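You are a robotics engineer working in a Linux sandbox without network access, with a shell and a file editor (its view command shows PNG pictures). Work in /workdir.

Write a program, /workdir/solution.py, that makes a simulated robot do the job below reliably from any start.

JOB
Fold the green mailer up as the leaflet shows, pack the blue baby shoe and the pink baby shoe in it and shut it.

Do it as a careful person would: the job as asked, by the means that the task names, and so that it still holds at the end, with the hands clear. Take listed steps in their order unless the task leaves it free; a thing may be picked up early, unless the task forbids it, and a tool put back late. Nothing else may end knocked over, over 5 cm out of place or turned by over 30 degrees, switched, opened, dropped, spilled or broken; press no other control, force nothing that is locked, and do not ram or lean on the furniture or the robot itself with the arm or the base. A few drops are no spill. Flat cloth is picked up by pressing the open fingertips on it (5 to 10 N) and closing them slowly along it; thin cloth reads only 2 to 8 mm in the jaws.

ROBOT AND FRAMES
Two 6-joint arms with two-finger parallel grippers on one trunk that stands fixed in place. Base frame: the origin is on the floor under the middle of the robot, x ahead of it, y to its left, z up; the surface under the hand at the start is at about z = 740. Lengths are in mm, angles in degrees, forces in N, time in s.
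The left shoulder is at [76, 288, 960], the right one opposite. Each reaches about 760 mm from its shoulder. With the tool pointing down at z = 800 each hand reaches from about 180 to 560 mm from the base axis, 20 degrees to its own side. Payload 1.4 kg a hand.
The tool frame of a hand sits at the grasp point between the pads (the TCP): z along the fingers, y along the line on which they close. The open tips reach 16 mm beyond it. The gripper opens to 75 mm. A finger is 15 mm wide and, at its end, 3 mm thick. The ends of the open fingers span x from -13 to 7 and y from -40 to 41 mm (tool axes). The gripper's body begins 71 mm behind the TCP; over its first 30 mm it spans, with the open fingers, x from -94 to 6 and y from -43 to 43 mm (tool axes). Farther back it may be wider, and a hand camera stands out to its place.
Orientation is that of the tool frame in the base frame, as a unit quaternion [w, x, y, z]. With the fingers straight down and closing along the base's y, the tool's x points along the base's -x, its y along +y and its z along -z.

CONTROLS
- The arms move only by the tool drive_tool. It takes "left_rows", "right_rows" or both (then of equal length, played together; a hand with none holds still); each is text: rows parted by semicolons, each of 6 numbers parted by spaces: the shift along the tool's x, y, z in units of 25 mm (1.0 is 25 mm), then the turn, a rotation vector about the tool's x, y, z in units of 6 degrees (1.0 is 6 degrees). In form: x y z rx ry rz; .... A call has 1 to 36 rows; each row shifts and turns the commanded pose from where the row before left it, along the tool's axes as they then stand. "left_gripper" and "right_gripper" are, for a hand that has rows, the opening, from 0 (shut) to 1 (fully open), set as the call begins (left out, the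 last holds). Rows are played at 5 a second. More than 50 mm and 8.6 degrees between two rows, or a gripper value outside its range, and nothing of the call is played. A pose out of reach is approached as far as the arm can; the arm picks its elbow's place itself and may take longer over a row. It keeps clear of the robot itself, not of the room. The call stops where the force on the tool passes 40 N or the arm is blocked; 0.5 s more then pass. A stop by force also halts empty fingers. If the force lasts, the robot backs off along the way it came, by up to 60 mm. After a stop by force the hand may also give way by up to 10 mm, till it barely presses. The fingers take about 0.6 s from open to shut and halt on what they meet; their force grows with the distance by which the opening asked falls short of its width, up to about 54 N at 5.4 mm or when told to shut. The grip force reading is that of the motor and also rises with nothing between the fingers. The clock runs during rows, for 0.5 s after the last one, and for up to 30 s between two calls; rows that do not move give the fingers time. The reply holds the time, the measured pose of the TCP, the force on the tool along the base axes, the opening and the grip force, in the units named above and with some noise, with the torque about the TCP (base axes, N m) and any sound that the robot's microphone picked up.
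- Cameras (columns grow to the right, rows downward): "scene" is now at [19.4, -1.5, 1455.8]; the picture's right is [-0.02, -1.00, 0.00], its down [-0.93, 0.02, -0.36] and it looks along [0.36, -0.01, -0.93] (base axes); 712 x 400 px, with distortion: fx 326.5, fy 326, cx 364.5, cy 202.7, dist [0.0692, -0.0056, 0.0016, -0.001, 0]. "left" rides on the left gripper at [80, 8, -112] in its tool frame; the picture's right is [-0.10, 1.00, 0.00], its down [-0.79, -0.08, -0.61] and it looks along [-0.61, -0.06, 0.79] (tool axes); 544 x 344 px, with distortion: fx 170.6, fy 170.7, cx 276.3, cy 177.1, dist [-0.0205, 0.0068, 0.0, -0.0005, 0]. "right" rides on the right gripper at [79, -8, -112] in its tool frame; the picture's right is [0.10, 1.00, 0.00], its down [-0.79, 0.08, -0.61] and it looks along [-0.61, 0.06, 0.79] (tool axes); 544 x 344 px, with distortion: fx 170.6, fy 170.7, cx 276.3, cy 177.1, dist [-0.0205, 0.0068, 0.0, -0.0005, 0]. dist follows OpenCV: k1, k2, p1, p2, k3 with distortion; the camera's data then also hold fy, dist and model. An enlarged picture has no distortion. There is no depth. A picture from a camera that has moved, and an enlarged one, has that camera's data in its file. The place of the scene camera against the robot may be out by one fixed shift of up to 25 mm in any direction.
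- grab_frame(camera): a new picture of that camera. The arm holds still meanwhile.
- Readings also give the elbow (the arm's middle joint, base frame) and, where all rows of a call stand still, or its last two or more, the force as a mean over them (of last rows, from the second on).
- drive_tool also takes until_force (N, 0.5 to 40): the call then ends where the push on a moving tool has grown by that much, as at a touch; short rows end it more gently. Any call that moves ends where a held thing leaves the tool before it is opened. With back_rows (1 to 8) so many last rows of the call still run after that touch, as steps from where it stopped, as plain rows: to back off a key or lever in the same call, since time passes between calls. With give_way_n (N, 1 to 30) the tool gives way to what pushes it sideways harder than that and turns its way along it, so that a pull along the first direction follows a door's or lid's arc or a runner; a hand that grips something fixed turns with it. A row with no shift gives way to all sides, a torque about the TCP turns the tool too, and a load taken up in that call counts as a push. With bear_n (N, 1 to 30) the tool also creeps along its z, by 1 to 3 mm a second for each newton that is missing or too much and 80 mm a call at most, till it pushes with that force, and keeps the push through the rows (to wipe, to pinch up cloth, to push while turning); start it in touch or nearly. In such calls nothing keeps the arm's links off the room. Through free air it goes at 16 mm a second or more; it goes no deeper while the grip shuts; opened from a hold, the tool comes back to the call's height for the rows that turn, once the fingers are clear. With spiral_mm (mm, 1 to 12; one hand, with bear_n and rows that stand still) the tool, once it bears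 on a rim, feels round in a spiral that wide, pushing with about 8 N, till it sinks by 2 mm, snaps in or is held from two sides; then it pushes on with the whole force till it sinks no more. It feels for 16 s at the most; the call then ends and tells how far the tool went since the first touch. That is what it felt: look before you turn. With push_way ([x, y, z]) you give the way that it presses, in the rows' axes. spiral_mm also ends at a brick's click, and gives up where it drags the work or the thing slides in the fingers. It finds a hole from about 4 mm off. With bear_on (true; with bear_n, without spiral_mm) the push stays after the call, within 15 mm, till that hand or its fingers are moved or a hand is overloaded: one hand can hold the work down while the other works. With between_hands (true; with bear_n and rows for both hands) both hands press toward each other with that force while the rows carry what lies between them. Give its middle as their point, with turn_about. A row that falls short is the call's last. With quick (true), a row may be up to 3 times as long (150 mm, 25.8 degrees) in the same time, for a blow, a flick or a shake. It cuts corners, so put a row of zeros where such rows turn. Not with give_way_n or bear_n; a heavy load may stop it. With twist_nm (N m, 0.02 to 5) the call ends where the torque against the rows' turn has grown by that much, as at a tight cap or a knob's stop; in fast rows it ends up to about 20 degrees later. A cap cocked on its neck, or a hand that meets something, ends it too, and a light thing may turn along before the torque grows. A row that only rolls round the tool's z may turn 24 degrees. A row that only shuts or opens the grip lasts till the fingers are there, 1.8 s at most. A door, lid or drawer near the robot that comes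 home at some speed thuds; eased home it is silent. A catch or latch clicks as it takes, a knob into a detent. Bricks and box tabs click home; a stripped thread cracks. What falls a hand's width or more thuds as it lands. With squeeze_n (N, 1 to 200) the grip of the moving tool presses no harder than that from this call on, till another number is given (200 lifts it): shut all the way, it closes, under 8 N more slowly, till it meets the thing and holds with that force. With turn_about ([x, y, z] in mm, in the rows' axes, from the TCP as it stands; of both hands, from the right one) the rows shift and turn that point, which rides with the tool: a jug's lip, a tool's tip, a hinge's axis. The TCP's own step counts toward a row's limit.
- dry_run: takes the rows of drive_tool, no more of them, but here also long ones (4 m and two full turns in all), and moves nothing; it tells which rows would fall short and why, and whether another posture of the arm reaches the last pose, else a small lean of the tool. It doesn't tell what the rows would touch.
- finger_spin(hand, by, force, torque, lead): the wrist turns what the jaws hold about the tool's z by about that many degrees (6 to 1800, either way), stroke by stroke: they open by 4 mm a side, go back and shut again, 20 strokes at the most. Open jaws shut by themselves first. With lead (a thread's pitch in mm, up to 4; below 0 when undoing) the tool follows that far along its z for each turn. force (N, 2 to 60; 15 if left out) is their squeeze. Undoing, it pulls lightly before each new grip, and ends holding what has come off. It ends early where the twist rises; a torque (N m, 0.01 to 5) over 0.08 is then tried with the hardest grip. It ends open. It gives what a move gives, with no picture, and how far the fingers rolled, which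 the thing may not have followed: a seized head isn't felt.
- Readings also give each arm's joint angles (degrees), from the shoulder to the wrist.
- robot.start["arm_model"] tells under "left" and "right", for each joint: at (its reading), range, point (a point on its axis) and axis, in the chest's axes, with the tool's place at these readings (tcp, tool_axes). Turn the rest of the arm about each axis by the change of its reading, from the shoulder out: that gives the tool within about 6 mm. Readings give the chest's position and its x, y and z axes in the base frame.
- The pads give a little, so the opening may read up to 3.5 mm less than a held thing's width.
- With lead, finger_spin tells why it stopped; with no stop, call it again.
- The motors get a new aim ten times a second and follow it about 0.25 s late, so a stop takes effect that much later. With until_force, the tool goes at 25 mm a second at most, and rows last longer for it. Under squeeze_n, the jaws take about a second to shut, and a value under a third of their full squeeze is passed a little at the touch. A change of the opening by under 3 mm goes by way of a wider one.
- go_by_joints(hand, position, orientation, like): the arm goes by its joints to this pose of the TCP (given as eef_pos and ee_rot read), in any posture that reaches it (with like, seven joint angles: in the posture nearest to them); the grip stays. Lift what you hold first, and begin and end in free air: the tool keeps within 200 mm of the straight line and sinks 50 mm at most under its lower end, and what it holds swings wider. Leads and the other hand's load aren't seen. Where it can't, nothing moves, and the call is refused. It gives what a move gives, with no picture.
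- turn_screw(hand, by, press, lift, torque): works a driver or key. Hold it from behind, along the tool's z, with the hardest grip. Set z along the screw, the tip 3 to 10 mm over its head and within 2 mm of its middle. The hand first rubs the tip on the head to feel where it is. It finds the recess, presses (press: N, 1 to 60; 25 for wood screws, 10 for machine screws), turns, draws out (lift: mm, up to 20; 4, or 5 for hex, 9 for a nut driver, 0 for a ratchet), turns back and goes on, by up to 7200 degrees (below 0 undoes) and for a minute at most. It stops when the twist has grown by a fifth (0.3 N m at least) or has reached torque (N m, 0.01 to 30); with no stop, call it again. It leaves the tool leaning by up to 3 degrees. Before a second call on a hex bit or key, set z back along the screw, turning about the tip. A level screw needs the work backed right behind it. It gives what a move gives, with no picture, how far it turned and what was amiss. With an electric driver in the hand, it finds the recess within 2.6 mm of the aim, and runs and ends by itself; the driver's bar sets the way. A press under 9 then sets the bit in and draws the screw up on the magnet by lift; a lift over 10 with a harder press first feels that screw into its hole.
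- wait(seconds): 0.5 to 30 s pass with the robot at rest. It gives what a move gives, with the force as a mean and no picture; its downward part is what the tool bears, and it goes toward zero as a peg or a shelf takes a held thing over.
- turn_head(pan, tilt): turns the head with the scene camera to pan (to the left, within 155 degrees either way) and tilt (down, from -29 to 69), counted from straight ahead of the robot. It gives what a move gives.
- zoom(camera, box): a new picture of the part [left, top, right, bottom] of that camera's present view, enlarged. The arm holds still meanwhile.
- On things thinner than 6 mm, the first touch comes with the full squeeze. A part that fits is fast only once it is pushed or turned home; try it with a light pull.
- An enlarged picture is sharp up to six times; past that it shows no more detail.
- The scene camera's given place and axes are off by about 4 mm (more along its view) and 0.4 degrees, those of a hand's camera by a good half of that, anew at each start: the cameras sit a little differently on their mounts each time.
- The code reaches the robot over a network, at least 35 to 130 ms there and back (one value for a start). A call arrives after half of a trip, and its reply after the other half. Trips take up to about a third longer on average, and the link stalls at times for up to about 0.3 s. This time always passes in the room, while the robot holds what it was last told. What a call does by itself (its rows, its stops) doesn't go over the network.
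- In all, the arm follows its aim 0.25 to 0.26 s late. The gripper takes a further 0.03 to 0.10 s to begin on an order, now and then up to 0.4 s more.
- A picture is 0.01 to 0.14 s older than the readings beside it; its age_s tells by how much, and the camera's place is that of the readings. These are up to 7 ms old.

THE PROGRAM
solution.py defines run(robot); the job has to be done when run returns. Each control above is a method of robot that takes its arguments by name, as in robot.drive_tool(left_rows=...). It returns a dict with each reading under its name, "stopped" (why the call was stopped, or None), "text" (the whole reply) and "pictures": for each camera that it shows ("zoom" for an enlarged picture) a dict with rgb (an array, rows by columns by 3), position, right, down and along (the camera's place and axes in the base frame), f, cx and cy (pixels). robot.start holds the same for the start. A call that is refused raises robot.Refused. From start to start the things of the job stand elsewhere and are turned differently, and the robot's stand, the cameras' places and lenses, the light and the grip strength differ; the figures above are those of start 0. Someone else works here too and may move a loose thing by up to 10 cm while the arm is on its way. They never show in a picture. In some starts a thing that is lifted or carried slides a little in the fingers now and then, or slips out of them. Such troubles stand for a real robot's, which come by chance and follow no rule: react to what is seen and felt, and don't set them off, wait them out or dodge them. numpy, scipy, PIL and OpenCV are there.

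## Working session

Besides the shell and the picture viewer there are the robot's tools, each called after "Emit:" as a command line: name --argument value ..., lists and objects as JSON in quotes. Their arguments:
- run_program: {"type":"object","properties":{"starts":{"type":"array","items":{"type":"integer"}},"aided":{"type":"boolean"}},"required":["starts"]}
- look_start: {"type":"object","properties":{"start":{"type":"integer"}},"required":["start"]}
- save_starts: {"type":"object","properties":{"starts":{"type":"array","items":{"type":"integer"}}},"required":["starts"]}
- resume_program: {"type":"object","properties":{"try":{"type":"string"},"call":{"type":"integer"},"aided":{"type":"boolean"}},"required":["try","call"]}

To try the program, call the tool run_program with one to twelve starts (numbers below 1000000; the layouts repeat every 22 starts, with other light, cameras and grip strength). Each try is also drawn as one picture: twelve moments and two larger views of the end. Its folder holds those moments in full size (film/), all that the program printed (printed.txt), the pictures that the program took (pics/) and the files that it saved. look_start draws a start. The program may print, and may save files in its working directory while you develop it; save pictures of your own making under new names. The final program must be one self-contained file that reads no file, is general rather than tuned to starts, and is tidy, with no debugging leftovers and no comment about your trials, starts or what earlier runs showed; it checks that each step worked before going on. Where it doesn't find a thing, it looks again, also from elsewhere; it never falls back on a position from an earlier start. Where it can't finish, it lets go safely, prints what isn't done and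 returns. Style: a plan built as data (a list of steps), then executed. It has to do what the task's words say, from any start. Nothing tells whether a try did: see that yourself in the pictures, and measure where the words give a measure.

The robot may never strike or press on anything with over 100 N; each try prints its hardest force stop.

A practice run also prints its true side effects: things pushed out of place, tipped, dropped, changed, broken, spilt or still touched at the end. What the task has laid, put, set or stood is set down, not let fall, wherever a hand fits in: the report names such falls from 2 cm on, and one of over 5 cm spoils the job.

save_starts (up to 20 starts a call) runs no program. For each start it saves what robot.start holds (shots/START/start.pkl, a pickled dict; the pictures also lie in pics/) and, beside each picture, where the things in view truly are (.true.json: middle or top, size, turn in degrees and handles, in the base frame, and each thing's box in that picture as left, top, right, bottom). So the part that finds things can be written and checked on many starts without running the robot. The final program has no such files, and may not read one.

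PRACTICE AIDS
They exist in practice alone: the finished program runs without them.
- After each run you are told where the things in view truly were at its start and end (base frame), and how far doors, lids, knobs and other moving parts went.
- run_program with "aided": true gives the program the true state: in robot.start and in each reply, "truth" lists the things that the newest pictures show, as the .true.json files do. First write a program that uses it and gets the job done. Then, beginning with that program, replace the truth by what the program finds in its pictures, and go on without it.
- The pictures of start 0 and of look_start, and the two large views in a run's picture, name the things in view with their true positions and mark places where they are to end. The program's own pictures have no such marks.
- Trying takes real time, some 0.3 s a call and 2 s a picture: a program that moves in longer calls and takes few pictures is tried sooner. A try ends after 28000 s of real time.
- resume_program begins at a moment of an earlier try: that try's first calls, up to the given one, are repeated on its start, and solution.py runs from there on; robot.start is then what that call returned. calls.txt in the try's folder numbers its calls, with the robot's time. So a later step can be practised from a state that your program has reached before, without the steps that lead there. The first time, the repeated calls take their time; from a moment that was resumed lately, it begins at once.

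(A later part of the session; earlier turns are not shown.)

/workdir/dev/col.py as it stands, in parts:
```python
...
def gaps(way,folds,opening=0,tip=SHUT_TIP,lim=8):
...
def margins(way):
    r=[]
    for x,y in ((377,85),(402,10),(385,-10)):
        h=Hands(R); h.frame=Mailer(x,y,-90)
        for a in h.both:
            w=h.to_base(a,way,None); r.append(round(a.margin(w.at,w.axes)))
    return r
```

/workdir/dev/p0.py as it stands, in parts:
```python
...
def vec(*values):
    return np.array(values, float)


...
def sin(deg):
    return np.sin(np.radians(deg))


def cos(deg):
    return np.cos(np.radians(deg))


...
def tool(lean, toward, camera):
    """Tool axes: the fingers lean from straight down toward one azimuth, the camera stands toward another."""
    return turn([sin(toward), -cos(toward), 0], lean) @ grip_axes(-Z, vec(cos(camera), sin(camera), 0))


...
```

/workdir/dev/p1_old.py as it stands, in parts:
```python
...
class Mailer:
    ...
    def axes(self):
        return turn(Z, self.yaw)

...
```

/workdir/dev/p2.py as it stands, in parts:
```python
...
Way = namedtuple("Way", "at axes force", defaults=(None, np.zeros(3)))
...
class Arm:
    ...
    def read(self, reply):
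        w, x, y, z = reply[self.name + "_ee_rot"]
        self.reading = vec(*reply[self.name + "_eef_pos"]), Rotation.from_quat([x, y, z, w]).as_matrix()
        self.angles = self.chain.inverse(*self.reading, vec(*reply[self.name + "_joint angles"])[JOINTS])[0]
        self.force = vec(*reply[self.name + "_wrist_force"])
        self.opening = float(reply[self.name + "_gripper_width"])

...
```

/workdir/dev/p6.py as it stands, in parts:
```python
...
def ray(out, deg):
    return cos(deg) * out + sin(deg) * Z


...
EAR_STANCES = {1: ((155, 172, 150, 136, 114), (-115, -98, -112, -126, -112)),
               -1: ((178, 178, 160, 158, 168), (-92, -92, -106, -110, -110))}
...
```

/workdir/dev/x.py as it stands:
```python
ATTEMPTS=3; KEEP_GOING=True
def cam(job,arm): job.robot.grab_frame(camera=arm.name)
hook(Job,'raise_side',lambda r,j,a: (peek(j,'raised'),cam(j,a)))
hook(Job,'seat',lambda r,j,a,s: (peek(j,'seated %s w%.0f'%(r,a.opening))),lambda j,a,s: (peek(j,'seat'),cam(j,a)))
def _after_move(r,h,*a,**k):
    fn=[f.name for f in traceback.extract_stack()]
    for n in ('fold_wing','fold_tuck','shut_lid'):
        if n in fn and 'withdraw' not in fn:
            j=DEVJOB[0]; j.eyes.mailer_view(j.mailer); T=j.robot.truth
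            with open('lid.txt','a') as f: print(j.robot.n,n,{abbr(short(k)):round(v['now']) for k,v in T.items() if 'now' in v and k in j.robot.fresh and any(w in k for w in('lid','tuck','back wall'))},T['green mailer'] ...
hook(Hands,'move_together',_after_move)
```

```bash
cd /workdir/dev; cat d1.py; cat col.py; cat t25.py; cat lg.sh; cat p0.py
```

```text
# ---- dev hooks
import pickle, io, base64, zlib, traceback, time
np.set_printoptions(precision=1, suppress=True, linewidth=200)
class Tap:
    def __init__(s, robot, n=0): s.r=robot; s.n=n; s.start=robot.start; s.Refused=robot.Refused; s.t=0; s.truth={t['name']:t for t in robot.start.get('truth',[])}; s.fresh=set()
    def __getattr__(s,name):
        f=getattr(s.r,name)
        def call(**k):
            r=f(**k); s.n+=1; s.t=r.get('time',s.t)
            if r.get('truth') and r.get('pictures'): s.truth.update({t['name']:t for t in r['truth']}); s.fresh={t['name'] for t in r['truth']}
            return r
        return call
class Pk(pickle.Pickler):
    def persistent_id(s,o):
        if isinstance(o,Tap): return 'robot'
        if isinstance(o,np.ndarray) and o.size>50000 and o.dtype==np.float32: return 'None'
        if isinstance(o,type) and globals().get(o.__name__) is o and not o.__module__.startswith(('numpy','scipy')): return o.__name__
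        if callable(o) and getattr(o,'__qualname__','').startswith('Job.'): return o.__qualname__
def ck(job,name):
    with open(f'ck_{name}_{job.robot.n}.pkl','wb') as f: Pk(f).dump(job)
def unck(robot):
    tap=Tap(robot,RESUME[1])
    class Up(pickle.Unpickler):
        def persistent_load(s,k): return tap if k=='robot' else eval(k)
    job=Up(io.BytesIO(zlib.decompress(base64.b64decode(RESUME[2])))).load()
    for a,h in job.holds.items(): job.holds[a]=next(s.hold for st in PLAN for s in st if s.hold and repr(s.hold)==repr(h))
    return job
def short(n):
    n=n.replace('green mailer ','').replace(' wall','').replace('lid wing','wing')
    return 'tuck' if 'tuck' in n else n
def abbr(n):
    w=n.split(); return ''.join(x[0].upper() for x in w[:-1])+w[-1][:3]
def log(*a):
    with open('log.txt','a') as f: print(*a,file=f)
def state(job,watch=()):
    m=job.mailer; T=job.robot.truth; t=T.get('green mailer'); s='[%d %.0fs]'%(job.robot.n,job.robot.t)
    if m: s+=' %.0f,%.0f,%.0f'%(m.x,m.y,m.yaw)
    if m and t: s+=' d(%.0f,%.0f,%.0f)'%(m.x-t['centre'][0],m.y-t['centre'][1],wrap(m.yaw-t['yaw']))+(' tilt%s'%t['tilt'] if t.get('tilt') else '')
    true={short(k):v['now'] for k,v in T.items() if 'now' in v}; last=job.__dict__.setdefault('dev_last',{})
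    for n in (m.folds if m else ()):
        pair=(m.folds[n],true.get(n,m.folds[n]))
        if np.abs(np.subtract(pair,last.get(n,(0,0)))).max()>2.5: last[n]=pair; s+=' %s=%.0f/%.0f'%(abbr(n),*pair)
    return s
def st(job,arm,say=''):
    h=job.hands; log('    [%d]'%job.robot.n,say,arm.name[0],'aim',h.aimed(arm),'err',h.where(arm)-h.aimed(arm),'F',h.felt(arm),'w%.0f'%arm.opening)
def peek(job,say=''):
    job.eyes.mailer_view(job.mailer); log('    peek',say,state(job))
def hook(cls,name,after=None,before=None):
    f=getattr(cls,name)
    def g(*a,**k):
        if before: before(*a,**k)
        r=f(*a,**k)
        if after: after(r,*a,**k)
        return r
    g.__qualname__=f.__qualname__+'_'; setattr(cls,name,g)
_carry_out=carry_out
def carry_out(job,step):
    try: _carry_out(job,step)
    except Failed as e:
        log('  FAILED',step.name,'::',str(e)[:150],[f.name+':%d'%f.lineno for f in traceback.extract_tb(e.__traceback__)][2:-1],state(job))
        if not isinstance(e,FellShort):
            for a in job.hands.both: st(job,a)
            if job.mailer: peek(job)
        raise
    log(step.name[:34],state(job))
_arm_errors=arm_errors
def arm_errors(arm,s,b):
    r=_arm_errors(arm,s,b); arm.dev_fit=np.array(r[1]); return r
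hook(Arm,'allow_for',lambda r,a,e: log('  errors',e,'misfit',a.dev_fit))
hook(Room,'route',lambda r,s,b,g,sh: log('  front',s.front,'left',s.left,'route',r.round().tolist(),'gap',round(s.gap(s.swept(r))),[(x.colour,x.at[:2].round().tolist(),round(x.heading)) for x in sh]))
hook(Job,'stroke',lambda r,j,g: log('  stroke',g,pose_of(j.mailer)))
hook(Job,'pick_up',lambda r,j,a,c: (log('  picked',r.at,round(r.heading),j.robot.truth.get(c+' baby shoe',{}).get('centre')),st(j,a)))
hook(Job,'set_down',lambda r,j,a,f: log('  set down',a.aim.at))
def run(robot):
    job=unck(robot) if RESUME else Job(Tap(robot))
    first=int(RESUME[0]) if RESUME else 0; DEVJOB.append(job)
    globals().get('prepare',lambda j:0)(job)
    for number,stage in list(enumerate(PLAN))[first:LAST]:
        if not run_stage(job,stage):
            print('gave up at',number)
            if not(KEEP_GOING and number>=15): break
        ck(job,number+1)
    else:
        if LAST is not None: return
    job.clear_hands()
_take=Hands.take
def take(s,reply):
    _take(s,reply)
    fn=[f.name for f in traceback.extract_stack() if f.name in Job.__dict__ or f.name in('touch','press','settle','grip')]
    with open('trace.txt','a') as f:
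        print(s.robot.n,'%.1f'%s.robot.t,'>'.join(fn[-2:]),*[f'| {a.name[0]} {s.aimed(a)} e{s.where(a)-s.aimed(a)} F{s.felt(a)} w{a.opening:.0f} q{a.angles.round().astype(int)}'.replace('[ ','[').replace('[ ','[') for a in s.both],reply.get('stopped') or '',' '.join(l for l in reply['text'].splitlines() if 'heard' in l),file=f)
Hands.take=take
_measure=measure
def measure(pic,m,doubts):
    t0=time.process_time(); r=_measure(pic,m,doubts)
    if doubts and DEVJOB:
        tap=DEVJOB[0].robot; true={short(k):v['now'] for k,v in tap.truth.items() if 'now' in v and k in tap.fresh}
        sh=dict(rgb=pic.rgb.astype(np.uint8),position=pic.eye,right=pic.axes[:,0],down=pic.axes[:,1],along=pic.axes[:,2],f=pic.focal[0],cx=pic.centre[0],cy=pic.centre[1])
        with open(f'look_{tap.n}.pkl','wb') as f: pickle.dump((sh,pic.wood,(m.x,m.y,m.yaw,m.folds),doubts,true,r.folds,time.process_time()-t0),f)
    return r
DEVJOB=[]; KEEP_GOING=False
exec(open('/workdir/dev/fake.py').read().split("if __name__")[0])
A=vec
def rot(a,d): return turn(a,d)
exec(open('/workdir/dev/geo.py').read())
G=np.mgrid[-240:240:2.0,-140:330:2.0,0:1].reshape(3,-1).T; PI=panel_at(G); G=G[PI>=0]+CARD/2*Z; PI=PI[PI>=0]
NAMES=list(PANELS)
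def gaps(way,folds,opening=0,tip=SHUT_TIP,lim=8):
    m=Mailer(0,0,0,folds); P=m.place(PI,G)-TABLE_Z*Z
    L=(P-(way.at-way.axes@tip))@way.axes; out={}
    for n,pts in hand_parts(opening,'right').items():
        H=ConvexHull(pts).equations; d=(L@H[:,:3].T+H[:,3]).max(1)-1.3
        n=n[0]+n[-1] if n[0]=='f' else n
        for k in np.unique(PI[d<lim]):
            i=np.where(PI==k)[0]; j=i[d[i].argmin()]; key=(NAMES[k])
            if key not in out or d[j]<out[key][0]: out[key]=(d[j],n,P[j])
    return '; '.join('%s:%s %.0f z%.0f'%(k,v[1],v[0],v[2][2]) for k,v in out.items())
def margins(way):
    r=[]
    for x,y in ((377,85),(402,10),(385,-10)):
        h=Hands(R); h.frame=Mailer(x,y,-90)
        for a in h.both:
            w=h.to_base(a,way,None); r.append(round(a.margin(w.at,w.axes)))
    return r
exec(open('col.py').read())
BOX={**{f'{s} {p}':90 for s in('left','right') for p in('outer','top','inner','front ear','back ear')},'front':90,'back':90}
for wing,lid in ((0,0),(15,5)):
  folds={**BOX,'right wing':wing,'lid':lid}
  print('wing',wing,'lid',lid)
  for above,slot in SLOTS:
    low=Way(vec(*slot.at[:2],22),slot.axes)
    P=[Way(vec(270,-10,33),tool(0,0,0)),*[Way(vec(u, -25, above.at[2]), above.axes) for u in (240, 100)], above,slot,low,Way(low.at-95*slot.axes[:,2],slot.axes),Way(vec(100,-25,120),above.axes)]
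    for a,b in zip(P,P[1:]):
        for t in (0.5,1):
            w=Way(a.at+t*(b.at-a.at),a.axes@rotmat(t*rotvec(a.axes.T@b.axes)))
            g=gaps(w,folds,44,lim=6)
            if g or min(margins(w))<12: print(w.at,g,margins(w))
#!/bin/bash
# lg.sh RUN [first step pattern]: compact logs
for d in /workdir/runs/$1_start*; do echo "== ${d##*/}"; grep -v -e errors -e '^find' -e '^learn' -e '  stroke' -e '  picked' -e '  set down' -e '^    \[' -e '^  front' -e 'peek' $d/log.txt | sed -n "/${2:-.}/,\$p" | sed -E 's/lift the edge of the /pry /; s/ the / /g; s/a move was cut short //; s/, approached as far as arm can//' | tr -s ' ' | cut -c1-${3:-200}; done
"""Folds the green mailer, packs both baby shoes in it and shuts it."""
import re
from collections import namedtuple
from contextlib import suppress
from copy import copy
from functools import cached_property
from itertools import product

import cv2
import numpy as np
from scipy import ndimage
from scipy.optimize import least_squares, minimize
from scipy.spatial.distance import cdist
from scipy.spatial.transform import Rotation

TABLE_Z = 740.0
U, V, Z = np.eye(3)


class Failed(Exception):
    """A step did not reach its goal."""


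class FellShort(Failed):
    """A step went as planned, but left a crease short of its angle."""


class Slipped(Failed):
    """What the jaws had between them has left them."""

    def __init__(self, row):
        super().__init__("the thing slipped out of the fingers")
        self.row = row


# ---------------------------------------------------------------- geometry

def vec(*values):
    return np.array(values, float)


def unit(v):
    return np.asarray(v, float) / np.linalg.norm(v)


def sin(deg):
    return np.sin(np.radians(deg))


def cos(deg):
    return np.cos(np.radians(deg))


def wrap(deg):
    return (deg + 180) % 360 - 180


def turn(axis, deg):
    x, y, z = unit(axis)
    k = np.array([[0, -z, y], [z, 0, -x], [-y, x, 0]])
    return np.eye(3) + sin(deg) * k + (1 - cos(deg)) * k @ k


def rotvec(matrix):
    return Rotation.from_matrix(matrix).as_rotvec()


def rotmat(vector):
    return Rotation.from_rotvec(vector).as_matrix()


def grip_axes(along, camera):
    """Tool axes with the fingers pointing `along` and the hand's camera on the side `camera`."""
    z = unit(along)
    x = unit(camera - np.dot(camera, z) * z)
    return np.column_stack([x, np.cross(z, x), z])


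def tool(lean, toward, camera):
    """Tool axes: the fingers lean from straight down toward one azimuth, the camera stands toward another."""
    return turn([sin(toward), -cos(toward), 0], lean) @ grip_axes(-Z, vec(cos(camera), sin(camera), 0))


def steps(first, last, pitch):
    return np.linspace(first, last, int(np.ceil(abs(last - first) / pitch)) + 1)
```

```bash
cd /workdir/runs; ls 083_start36 | head -60 | tr '\n' ' '; echo; sed -n '572,582p' 083_start36/calls.txt | cut -c1-900; grep -n -E '^(57[2-9]|58[0-4]) ' 083_start36/trace.txt | cut -c1-260
```

```text
calls.txt ck_10_264.pkl ck_11_271.pkl ck_12_295.pkl ck_13_342.pkl ck_14_404.pkl ck_15_487.pkl ck_16_563.pkl ck_17_594.pkl ck_18_615.pkl ck_19_648.pkl ck_1_4.pkl ck_20_668.pkl ck_21_686.pkl ck_2_25.pkl ck_3_46.pkl ck_4_113.pkl ck_5_138.pkl ck_6_161.pkl ck_7_186.pkl ck_8_228.pkl ck_9_248.pkl film film.png lid.txt log.txt look_138.pkl look_161.pkl look_186.pkl look_211.pkl look_228.pkl look_248.pkl look_264.pkl look_271.pkl look_277.pkl look_282.pkl look_288.pkl look_295.pkl look_309.pkl look_322.pkl look_335.pkl look_342.pkl look_355.pkl look_404.pkl look_419.pkl look_442.pkl look_487.pkl look_615.pkl look_637.pkl look_648.pkl look_656.pkl look_662.pkl look_668.pkl look_674.pkl look_680.pkl look_686.pkl pics printed.txt solution.py trace.txt 
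572 1295.4 s drive_tool
573 1296.4 s drive_tool
574 1298.7 s drive_tool
575 1299.7 s drive_tool
576 1304.0 s drive_tool
577 1305.0 s drive_tool
578 1310.9 s drive_tool
579 1311.0 s zoom
580 1317.2 s drive_tool
581 1318.2 s drive_tool
582 1319.2 s drive_tool
469:572 1295.4 pick_up>settle | l [424.7 -179.5  210. ] e[-0.6  2.6 -1.8] F[1.2  0.9 -0.7] w43 q[-26  13  92  81  89 -29] | r [531.7 -101.7   70. ] e[-2.1  0.8 -1.4] F[-0.9 -1.2  1.4] w75 q[-46  28 104  44  85 -24]  
470:573 1296.4 pick_up>settle | l [424.7 -179.5  210. ] e[-0.6  2.6 -1.8] F[1.9  0.5 -0.1] w43 q[-26  13  92  81  89 -29] | r [531.7 -101.7   70. ] e[0.8  0.4 -0.8] F[-2.1 -1.8  1.1] w75 q[-46  28 103  44  85 -24]  
471:574 1298.7 pack>pick_up | l [424.7 -179.5  210. ] e[-0.6  2.6 -1.7] F[-0.5  0.5  0.7] w43 q[-26  13  92  81  89 -29] | r [531.7 -101.7   18. ] e[0.7 2.7 0.9] F[0.2 -1.   1.4] w75 q[-46  35 106  34  85 -24]  
472:575 1299.7 pick_up>settle | l [424.7 -179.5  210. ] e[-0.6  2.6 -1.7] F[0.1  0.3 -0.1] w43 q[-26  13  92  81  89 -29] | r [531.7 -101.7   18. ] e[-0.3  0.4 -1.2] F[0.5 0.  1. ] w75 q[-46  35 107  33  85 -24]  
473:576 1304.0 pick_up>grip | l [424.7 -179.5  210. ] e[-0.6  2.6 -1.6] F[0.7 1.2 0.2] w43 q[-26  13  92  81  89 -29] | r [531.7 -101.7   18. ] e[-0.9  0.1 -1.8] F[0.7 0.4 0. ] w36 q[-46  35 107  33  85 -24]  
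474:577 1305.0 pack>pick_up | l [424.7 -179.5  210. ] e[-0.6  2.6 -1.6] F[0.5  0.1 -0.4] w43 q[-26  13  92  81  89 -29] | r [531.7 -101.7   33. ] e[1.1  1.4 -4.3] F[-0.6  0.2 -1.2] w36 q[-46  33 107  35  85 -24]  
475:578 1310.9 pack>bring_beside | l [424.7 -179.5  210. ] e[-0.5  2.5 -1.5] F[0.6  0.4 -0.1] w43 q[-26  13  92  81  89 -29] | r [270. -10.  33.] e[-6.  10.2 11. ] F[0.9 -2.9  0.6] w36 q[10  27 112  33  87 -75]  
476:580 1317.2 pack | l [424.8 -179.3  210. ] e[-0.5  2.5 -1.5] F[-0.3 -0.2 -0.2] w43 q[-26  13  92  81  89 -29] | r [-0.   5. 110.] e[-4.7  8.6 18.9] F[3.3 -2.6 -1.5] w36 q[43  38  74  46  94 -43]  
477:581 1318.2 pack>settle | l [424.8 -179.3  210. ] e[-0.6  2.5 -1.5] F[-0.3  0.2 -0.1] w43 q[-26  13  92  81  89 -29] | r [-0.   5. 110.] e[3.2 -1.2 -0.8] F[-4.   2.7 -0.4] w36 q[43  38  79  43  94 -43]  
478:582 1319.2 pack>settle | l [424.8 -179.3  210. ] e[-0.3  2.4 -1.4] F[0.5 1.  0. ] w43 q[-26  13  92  81  89 -29] | r [-0.   5. 110.] e[-1.8  2.4  3.6] F[3.1 -2.2 -0.8] w36 q[43  38  78  43  94 -43]  
479:583 1322.1 pack | l [424.8 -179.3  210. ] e[-0.3  2.4 -1.4] F[-0.4 -0.3  1.3] w43 q[-26  13  92  81  89 -29] | r [0. 22. 38.] e[-0.7  4.5  5.7] F[2.4 -3.2  0.2] w36 q[41  47  79  34  93 -43]  
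480:584 1323.3 pack>set_down | l [424.8 -179.3  210. ] e[-0.3  2.4 -1.4] F[0.4 0.4 0.4] w43 q[-26  13  92  81  89 -29] | r [0.  22.  28.6] e[-1.6  6.7  6.3] F[0.3 -1.6  0.8] w36 q[41  48  79  32  93 -43]  
```

```bash
cd /workdir/dev; nproc; cat geo.py | head -40; cat > t26.py <<'E'
exec(open('col.py').read())
def ear(way,angle,r,h,wall,axes,off=5):
    up=ray(way*V,wall); inn=ray(way*V,wall+90)
    along=cos(angle)*U+sin(angle)*inn; behind=sin(angle)*U-cos(angle)*inn
    return Way(vec(84.2,63.7*way,1.3)+h*up+r*along+off*behind,axes)
def cam(w): return w.at+w.axes@vec(80,0,-128)
print('FRONT old')
for a in (-28,-14,0,20,50,90,125,152):
    ax=tool(55,*[np.interp(a,(0,50,90,125,150),v) for v in EAR_STANCES[-1]])
    w=ear(-1,a,44,14,88,ax); f={'front':88,'back':88,'right back ear':88,'right front ear':max(a,0)}
    print(a,w.at.round(),gaps(w,f,lim=12),margins(w),cam(w).round())
ax=tool(55,178,-92);w=ear(-1,-28,44,14,88,ax)
for b in (20,40,60,80):
    w2=Way(w.at-b*ax[:,2],ax); print('appr',b,gaps(w2,{'front':88,'back':88,'right back ear':88},lim=15),cam(w2).round())
print('FRONT new')
S=((-20,20,55,90,125,150),(35,42,55,55,55,55),(180,180,170,160,158,168),(0,-20,-80,-106,-110,-110))
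for a in (-20,0,20,40,55,70,90,125,152):
    ax=tool(*[np.interp(a,S[0],v) for v in S[1:]])
    w=ear(-1,a,np.interp(a,(20,90),(48,41)),14,88,ax); f={'front':88,'back':88,'right back ear':88,'right front ear':max(a,0)}
    print(a,w.at.round(),gaps(w,f,lim=12),margins(w),cam(w).round())
print('BACK')
for a in (-35,-15,0,20,50,90,110,125,140,152):
    ax=tool(55,*[np.interp(a,(0,50,90,125,150),v) for v in EAR_STANCES[1]]); wall=np.interp(a,(100,140),(86,68))
    w=ear(1,a,36,17,wall,ax); f={'front':88,'back':wall,'right back ear':max(a,0)}
    print(a,w.at.round(),gaps(w,f,lim=12),margins(w),cam(w).round())
E
python3 t26.py
```

```text
2
from scipy.spatial import ConvexHull
def boxp(x0,x1,y0,y1,z0,z1): return np.array([[x,y,z] for x in (x0,x1) for y in (y0,y1) for z in (z0,z1)],float)
def cyl(c,r,z0,z1,n=10): return np.array([[c[0]+r*np.cos(a),c[1]+r*np.sin(a),z] for a in np.arange(n)*2*np.pi/n for z in (z0,z1)])
def hand_parts(w,h):
    P={}
    for s,n in ((1,'f+'),(-1,'f-')):
        prof=[(16,-7,5,2.5),(-8,-28,6,8),(-56,-70,6,27),(-68,-78,6,27)]
        for k,(a,b) in enumerate(zip(prof,prof[1:])):
            P[n+str(k)]=np.array([[x,s*(w/2+y),z] for z,x0,x1,t in (a,b) for x in (x0,x1) for y in (0,t)],float)
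    P['body']=boxp(-94,6,-max(43,w/2+27),max(43,w/2+27),-80,-68)
    P['body2']=boxp(-88,0,-43,43,-101,-80)
    P['motor']=cyl((-44,0),30,-185,-101)
    y=8 if h=='left' else -8
    Rc=rot([0,1,0],-37.7)
    P['cam']=boxp(-14,14,-14,14,-26,2)@Rc.T+A(80,y,-112)
    P['stalk']=np.r_[boxp(-16,-15,-4,4,-137,-127),boxp(80,81,y-4,y+4,-127,-117)]
    return P
def edges(pts):
    H=ConvexHull(pts,qhull_options='QJ'); E=set()
    for i,(s,nb) in enumerate(zip(H.simplices,H.neighbors)):
        for k in range(3):
            if H.equations[i,:3]@H.equations[nb[k],:3]<0.999: E.add(tuple(sorted(np.delete(s,k))))
    return E
FRONT old
-28 [121. -89.  14.] right front ear:f1 -5 z36 [34, 35, 33, 34, 34, 33] [ 223. -173.   88.]
-14 [126. -80.  15.] right front ear:f0 -4 z22; right outer:f0 10 z1 [34, 37, 33, 34, 34, 33] [ 228. -163.   88.]
0 [128. -69.  15.] right front ear:f0 -4 z30; right outer:f0 9 z1 [34, 39, 33, 34, 34, 33] [ 230. -153.   89.]
20 [127. -54.  16.] right front ear:f0 -4 z20; right outer:f0 9 z1 [34, 38, 33, 34, 34, 33] [ 229. -137.   89.]
50 [116. -34.  16.] right front ear:f0 -1 z25; right outer:f0 9 z1 [34, 39, 33, 34, 34, 33] [ 218. -117.   90.]
90 [ 89. -20.  17.] base:f0 9 z1; right front ear:f0 0 z19; right outer:f0 10 z1 [36, 39, 41, 41, 37, 36] [ 163. -132.   86.]
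125 [ 63. -25.  17.] base:f0 9 z1; right front ear:f0 -1 z19; right back ear:f0 8 z46 [33, 40, 38, 39, 35, 34] [ 132. -139.   88.]
152 [ 48. -39.  16.] base:f0 9 z1; front:f1 7 z22; right front ear:f0 -2 z16; right back ear:f1 4 z54; right outer:body 12 z1; right top:body 10 z1 [35, 45, 41, 43, 40, 39] [ 128. -137.   99.]
appr 20 right front ear:f0 5 z42 [ 239. -173.   99.]
appr 40 right front ear:f0 15 z50 [ 255. -174.  111.]
appr 60  [ 272. -175.  122.]
appr 80  [ 288. -175.  134.]
FRONT new
-20 [128. -85.  15.] right front ear:f1 3 z58 [30, 39, 36, 38, 33, 32] [267. -85.  74.]
0 [132. -69.  15.] right front ear:f0 -5 z34; right outer:f0 6 z1 [36, 42, 41, 42, 38, 37] [274. -83.  66.]
20 [131. -52.  16.] right front ear:f1 -7 z60; right outer:f0 6 z1 [43, 45, 47, 47, 42, 42] [273. -80.  61.]
40 [123. -38.  16.] right front ear:f0 -5 z39; right outer:f0 6 z1 [39, 45, 40, 41, 42, 41] [ 248. -111.   59.]
55 [114. -31.  16.] right front ear:f0 -0 z21; right outer:f0 7 z1 [33, 43, 36, 37, 37, 36] [ 219. -126.   67.]
70 [104. -26.  17.] right front ear:f0 1 z19; right outer:f0 8 z1 [34, 41, 38, 40, 40, 38] [ 196. -129.   75.]
90 [ 89. -23.  17.] base:f0 9 z1; right front ear:f0 0 z19; right outer:f0 10 z1 [36, 39, 40, 40, 36, 36] [ 163. -135.   86.]
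125 [ 65. -28.  17.] base:f0 9 z1; right front ear:f0 -1 z19; right back ear:f1 10 z48 [32, 39, 37, 38, 34, 33] [ 134. -142.   88.]
152 [ 50. -41.  16.] base:f0 9 z1; front:f1 6 z22; right front ear:f0 -2 z18; right back ear:f1 6 z52; right top:body 11 z1; right inner:body 11 z1 [35, 44, 41, 43, 40, 39] [ 130. -139.   99.]
BACK
-35 [111.  90.  17.] right back ear:f1 -1 z55 [37, 51, 42, 44, 44, 42] [172. -27.  90.]
-15 [118.  79.  17.] right back ear:f1 -7 z43; right outer:f0 11 z1 [36, 51, 42, 43, 43, 42] [179. -38.  91.]
0 [120.  70.  18.] right back ear:f1 -6 z40; right outer:f0 11 z1 [36, 51, 41, 43, 43, 41] [181. -47.  91.]
20 [120.  57.  19.] right back ear:f1 -4 z43; right outer:f0 11 z1 [34, 46, 38, 39, 39, 38] [194. -51.  92.]
50 [111.  41.  20.] right back ear:f0 -1 z22 [33, 40, 35, 35, 36, 35] [204. -53.  93.]
90 [89. 29. 21.] base:f0 11 z1; right back ear:f0 -0 z22 [40, 44, 45, 45, 41, 40] [146. -95.  85.]
110 [77. 31. 23.] right back ear:f0 1 z25 [33, 40, 40, 41, 37, 36] [ 115. -100.   88.]
125 [68. 37. 26.] right back ear:f0 1 z28 [30, 39, 38, 39, 35, 34] [ 93. -97.  91.]
140 [60. 45. 27.] right back ear:f0 2 z29 [25, 42, 36, 38, 35, 32] [  70. -100.   68.]
152 [55. 50. 25.] base:f0 11 z1; right back ear:f0 2 z30; front:stalk 12 z74; right front ear:stalk 10 z72 [25, 47, 37, 40, 36, 34] [ 58. -98.  53.]
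```

```bash
cd /workdir/dev; sed -n '/^class Eyes/,$p' p5.py; sed -n '/^class Mailer/,$p' p1.py | head -70
```

```text
class Eyes:
    """Takes the pictures. Places count as the scene camera sees them, once its height is set right."""

    def __init__(self, robot):
        self.robot = robot
        self.lift = 0.0
        self.wide = self.wood = None

    def from_head(self, shot):
        picture = Picture(shot, self.wood)
        return picture.seen_from(picture.eye + self.lift * Z, picture.axes)

    def overview(self):
        self.wide = self.from_head(self.robot.grab_frame(camera="scene")["pictures"]["scene"])
        self.wood = self.wide.wood
        return self.wide

    def close_up(self, points, margin):
        pixels = self.wide.project(np.vstack([points + margin * vec(x, y, 0) for x in (-1, 1) for y in (-1, 1)]))
        box = np.clip([pixels.min(0), pixels.max(0)], 0, self.wide.size).astype(int).ravel().tolist()
        return self.from_head(self.robot.zoom(camera="scene", box=box)["pictures"]["zoom"])

    def hand_shot(self, arm):
        return Picture(self.robot.zoom(camera=arm.name, box=[40, 0, 504, 293])["pictures"]["zoom"])

    def hand_view(self, arm):
        return from_hand(arm, self.hand_shot(arm), arm.angles, arm.errors)

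    def mailer_view(self, mailer):
        return self.close_up(mailer.place(RIMS.panel, RIMS.at), 70)

    def find_blank(self):
        """Finds the flat blank anywhere on the table, and sets the camera's height by the blank's size."""
        def scenes(values):
            return [(picture.seen_from(picture.eye + values[3] * Z, picture.axes), rough.changed(values[:3]))]

        rough = TopView(self.overview()).find(Mailer(450, 0, 0), range(-180, 180, 6), 400)
        picture = self.mailer_view(rough)
        values = fit(scenes, vec(20, 20, 6, 20), (25, 12, 6, 3))
        [(placed, blank)] = scenes(values)
        outline = blank.outline(placed.eye)
        if len(placed.find_edges(blank, outline, 3).at) < 0.45 * len(outline.at):
            raise Failed("the flat mailer is not in view")
        self.lift += values[3]
        return blank

    def find_shoes(self, picture):
        """The shoes on the table by colour: sought in a wide picture, then each looked at closely."""
        found = {}
        for spot in shoe_spots(picture):
            shoe = len(found) < 2 and fit_shoe(self.close_up(spot[None], 120), spot)
            if shoe:
                found.setdefault(shoe.colour, shoe)
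        return found


# ---------------------------------------------------------------- room on the table

MIDDLE = 65 * V  # the point of the blank that it takes least room to turn about
HOME = vec(398, 10)  # where both arms reach the mailer best
# Outlines in the mailer frame: where the hands come down to a shoe's height, and where they go at all.
LOW_ZONE = vec((235, -205), (305, -150), (335, -45), (305, 40), (285, 150), (90, 335), (-90, 335), (-280, 285),
               (-280, 100), (-335, -45), (-305, -150), (-235, -205))
HIGH_ZONE = vec((400, -100), (380, 100), (260, 135), (140, 230), (72, 320))


def along_outline(corners, pitch=12):
    return np.vstack([np.linspace(a, b, int(np.linalg.norm(b - a) / pitch) + 2) for a, b in zip(corners, corners[1:])])


def pose_of(mailer):
    return vec(*(mailer.origin + mailer.axes @ MIDDLE)[:2], mailer.yaw)


def blank_at(pose):
    return Mailer(*(pose[:2] - (turn(Z, pose[2]) @ MIDDLE)[:2]), pose[2])


def shoe_axis(shoe):
    return shoe.at + np.outer([-33, 0, 33], turn(Z, shoe.heading) @ U)


class Room:
    """The table's edges and the things on it that have to stay where they are."""

    def __init__(self, picture, blank, shoes):
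        top = TopView(picture)
        own = np.zeros(picture.rgb.shape[:2], np.float32)
        for shoe in shoes:
            pixels, out = shoe_outline(picture, *shoe.at[:2], shoe.heading)
            cv2.fillPoly(own, [(pixels + 16 * out).astype(np.int32)], 1)
        on_blank = ndimage.binary_dilation(panel_at((top.POINTS - blank.origin) @ blank.axes) >= 0, iterations=4)
        self.front = top.XS[(top.table[:, np.abs(top.YS + 50) < 380].mean(1) > 0.2).argmax()] - top.CELL / 2
        self.left = top.YS[top.table[(top.XS > self.front) & (top.XS < 650)].mean(0) > 0.3].max()
        taken = ~top.table & ~on_blank & (picture.sample(own, picture.project(top.POINTS)) == 0)
        taken &= (top.XS[:, None] > self.front + 16) & (top.YS < self.left - 16)
        self.gaps = self.gaps_to(ndimage.binary_opening(taken, iterations=2))

    @staticmethod
    def gaps_to(taken):
        return (ndimage.distance_transform_edt(~taken) - ndimage.distance_transform_edt(taken)) * TopView.CELL

    @staticmethod
    def cells(points):
        cells = np.round((points[..., :2] - TopView.POINTS[0, 0, :2]) / TopView.CELL).astype(int)
        return tuple(np.moveaxis(np.clip(cells, 0, np.subtract(TopView.POINTS.shape[:2], 1)), -1, 0))

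    def gap(self, points):
        return self.gaps[self.cells(points)].min()

    def work_place(self, home):
        """The place nearest to home that has room for the hands, and the front flap's edge off the table's."""
        def cost(place):
            gap = self.gap(place.origin[:2] + along_outline(HIGH_ZONE) @ place.axes[:2, :2].T)
            flush = max(0, 15 - abs(place.x - 136 - self.front - 4))
            return np.hypot(place.x - home[0], (place.y - home[1]) / 2) + 4 * max(0, 20 - gap) + 8 * flush

        places = [Mailer(home[0] + dx, home[1] + dy, -90) for dx in range(-24, 13, 4) for dy in range(0, 71, 10)]
        return min(places, key=cost)

    @staticmethod
    def swept(route):
        """The points of the blank's rim, pose by pose along a route."""
        rim = RIMS.at[RIMS.crease < 0][::3] - MIDDLE
        poses = np.vstack([np.linspace(a, b, int(np.abs((b - a) / (20, 20, 5)).max()) + 2) for a, b in zip(route, route[1:])])
        return np.array([rim[:, :2] @ turn(Z, pose[2])[:2, :2].T + pose[:2] for pose in poses])

    def route(self, blank, goal, shoes):
        """Poses that take the blank to a spot, turn it there and take it on to its goal, touching nothing."""
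        def cost(route):
            points = self.swept(route)
            crossed = sum(cdist(points.reshape(-1, 2), shoe_axis(shoe)[:, :2]).min() < 40 for shoe in shoes)
            tight = (np.maximum(45 - self.gaps[self.cells(points)].min(1), 0) ** 2).sum()
            length = np.linalg.norm(np.diff(route, axis=0)[:, :2], axis=1).sum()
            return length + 120 * crossed + tight / 5 + 3 * max(0, self.front + 110 - route[1, 0])

        first, last = pose_of(blank), pose_of(goal)
        first[2] = last[2] - wrap(last[2] - first[2])
        spots = [first[:2], last[:2]] + [(x, y) for x in range(360, 500, 20) for y in range(-80, 160, 20)]
        return min((np.array([first, (*spot, first[2]), (*spot, last[2]), last]) for spot in spots), key=cost)

    def needed(self, route):
        """For each cell, how far it is from the room that the blank's route and the folding hands need."""
        goal, taken = blank_at(route[-1]), np.zeros(self.gaps.shape, np.uint8)
        cv2.fillPoly(taken, [np.column_stack(self.cells(goal.origin[:2] + LOW_ZONE @ goal.axes[:2, :2].T)[::-1])], 1)
        taken[self.cells(self.swept(route))] = 1
        return self.gaps_to(ndimage.binary_fill_holes(ndimage.binary_closing(taken, iterations=4)))

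    def free_spot(self, needed, shoe, others, foot):
        """The nearest spot where a shoe, pointing ahead or back, is out of the way and in easy reach of an arm's foot."""
        spots = TopView.POINTS[::2, ::2].reshape(-1, 3)
        ends = spots[:, None] + np.outer([-33, 0, 33], U)
        room = np.min([needed[self.cells(ends)].min(1) - 30, self.gaps[self.cells(ends)].min(1) - 65,
                       spots[:, 0] - self.front - 65, self.left - spots[:, 1] - 35,
                       120 - np.abs(np.linalg.norm((spots - foot)[:, :2], axis=1) - 300),
                       *(np.linalg.norm(spots - other.at, axis=1) - 130 for other in others)], 0)
        best = np.argmin(np.linalg.norm(spots - shoe.at, axis=1) + 8 * np.maximum(12 - room, 0))
        if room[best] < -10:
            raise Failed(f"there is no room to put the {shoe.colour} shoe aside")
        return spots[best]
class Mailer:
    """Where the mailer lies (base frame) and how far each crease is folded."""

    def __init__(self, x, y, yaw, folds=()):
        self.x, self.y, self.yaw = x, y, yaw
        self.origin, self.axes = vec(x, y, TABLE_Z), turn(Z, yaw)
        self.folds = {**dict.fromkeys(PANELS, 0.0), **dict(folds)}

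    def changed(self, shift=(0, 0, 0), folds=()):
        return Mailer(self.x + shift[0], self.y + shift[1], self.yaw + shift[2], {**self.folds, **dict(folds)})

    @cached_property
    def placements(self):
        """For each panel, the turn and shift that take it from the flat blank to the base frame."""
        placed = {None: (self.axes, self.origin)}
        for name, panel in PANELS.items():
            rot, shift = placed[panel.parent]
            fold = turn(vec(panel.out[1], -panel.out[0], 0), self.folds[name])
            placed[name] = rot @ fold, shift + rot @ (panel.hinge - fold @ panel.hinge)
        del placed[None]
        return placed

    @cached_property
    def stacked(self):
        return [np.array(column) for column in zip(*self.placements.values())]

    def place(self, panel, points):
        """Takes points of the flat blank, each on the panel with the given index, to the base frame."""
        rots, shifts = self.stacked
        return np.einsum("nij,nj->ni", rots[panel], points) + shifts[panel]

    def hits(self, eye, points):
        """For each point, how far along the line from the eye to it the first panel lies (1 is at the point)."""
        rots, shifts = self.stacked
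        starts, rays = (eye - shifts)[:, None] @ rots, (points - eye) @ rots
        shares = (CARD / 2 - starts[..., 2]) / (rays[..., 2] + 1e-9)
        hit = panel_at(starts + shares[..., None] * rays) == np.arange(len(PANELS))[:, None]
        return np.where(hit & (shares > 0), shares, np.inf).min(0)

    def edges(self, eye):
        """The cuts and the sharp creases that show from the eye, on the card's faces toward it."""
        rots, shifts = self.stacked
        facing = np.sign(((eye - shifts) * rots[:, :, 2]).sum(1) - CARD / 2)
        rim = select(RIMS, np.abs([*self.folds.values(), 90])[RIMS.crease] > 25)
        rim = rim._replace(at=rim.at + facing[rim.panel, None] * CARD / 2 * Z)
        return select(rim, self.hits(eye, self.place(rim.panel, rim.at)) > 0.995)

    def outline(self, eye, names=PANELS):
        """The edges of the named panels that stand out against the table."""
        rim = self.edges(eye)
        beyond = [self.hits(eye, self.place(rim.panel, rim.at + gap * rim.out)) for gap in (2.5, 7)]
        return select(rim, np.isinf(beyond).all(0) & np.isin(list(PANELS), list(names))[rim.panel])


def select(columns, which):
    return type(columns)(*(column[which] for column in columns))
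```

```bash
cd /workdir/dev; sed -n '/^def measure/,$p' p3.py; cat build.py; cat sub.py
```

```text
def measure(picture, mailer, doubts):
    """The mailer as the picture shows it. doubts gives the least and the greatest angle of creases that may have moved."""
    def scan(mailer, name):
        length = np.ptp(np.vstack([PANELS[part].outline for part in carried_by(name)]) @ PANELS[name].out)
        options = [mailer.changed(folds={name: angle}) for angle in steps(*doubts[name], 190 / length)]
        if name == "lid" and "back" in doubts:
            options += [option.changed(folds={"back": mailer.folds["back"] - 0.72 * (option.folds[name] - mailer.folds[name])})
                        for option in options]
        if name.endswith("outer"):
            sprung = {name.replace("outer", "top"): 43, name.replace("outer", "inner"): 65}
            options += [option.changed(folds=sprung) for option in options if 40 < option.folds[name] < 62]
        return max([mailer] + options, key=lambda option: picture.agreement(option) + (option is mailer))

    def settle(mailer, reaches, names):
        def moved(values):
            return mailer.changed(values[:3], {name: mailer.folds[name] + more for name, more in zip(loose, values[3:])})
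        loose = [name for name in names if name in doubts or name == "back"]
        return moved(fit(lambda values: [(picture, moved(values))], vec(20, 20, 6, *[1.5] * len(loose)), reaches, names))

    sure = set(PANELS) - {part for name in doubts for part in carried_by(name)}
    starts = mailer, TopView(picture).find(mailer, range(-12, 13, 4), 120)
    mailer = max([settle(start, (20, 10, 5), sure) for start in starts], key=picture.agreement)
    for _ in range(2):
        for name in doubts:
            mailer = scan(mailer, name)
        mailer = settle(mailer, (5, 3), PANELS)
    return mailer
#!/usr/bin/env python3
# build.py final | build.py LAST [run stage] : dev build (extra hooks in x.py)
import sys,glob,zlib,base64,subprocess,os
src=''.join(open(f'/workdir/dev/p{k}.py').read() for k in range(8))
if sys.argv[1]!='final':
    r='None'
    if len(sys.argv)>2:
        run,name=sys.argv[2:4]; fs=sorted(glob.glob(f'/workdir/runs/{run}*/ck_{name}_*.pkl')); assert len(fs)==1,fs
        f=fs[0]; n=int(f[:-4].split('_')[-1]); r=repr((name,n,base64.b64encode(zlib.compress(open(f,'rb').read())).decode()))
        print('try',f.split('/')[-2],'call',n)
    src+=open('/workdir/dev/d1.py').read()+open('/workdir/dev/x.py').read()+f'\nLAST={sys.argv[1]}\nRESUME={r}\n'
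open('/workdir/solution.py','w').write(src)
subprocess.run('python3 -m py_compile /workdir/solution.py; python3 -m pyflakes /workdir/solution.py 2>/dev/null',shell=True)
def sub(f,*pairs):
    s=open('/workdir/dev/'+f).read()
    for a,b in pairs:
        assert s.count(a)==1,(f,a,s.count(a)); s=s.replace(a,b)
    open('/workdir/dev/'+f,'w').write(s)
```

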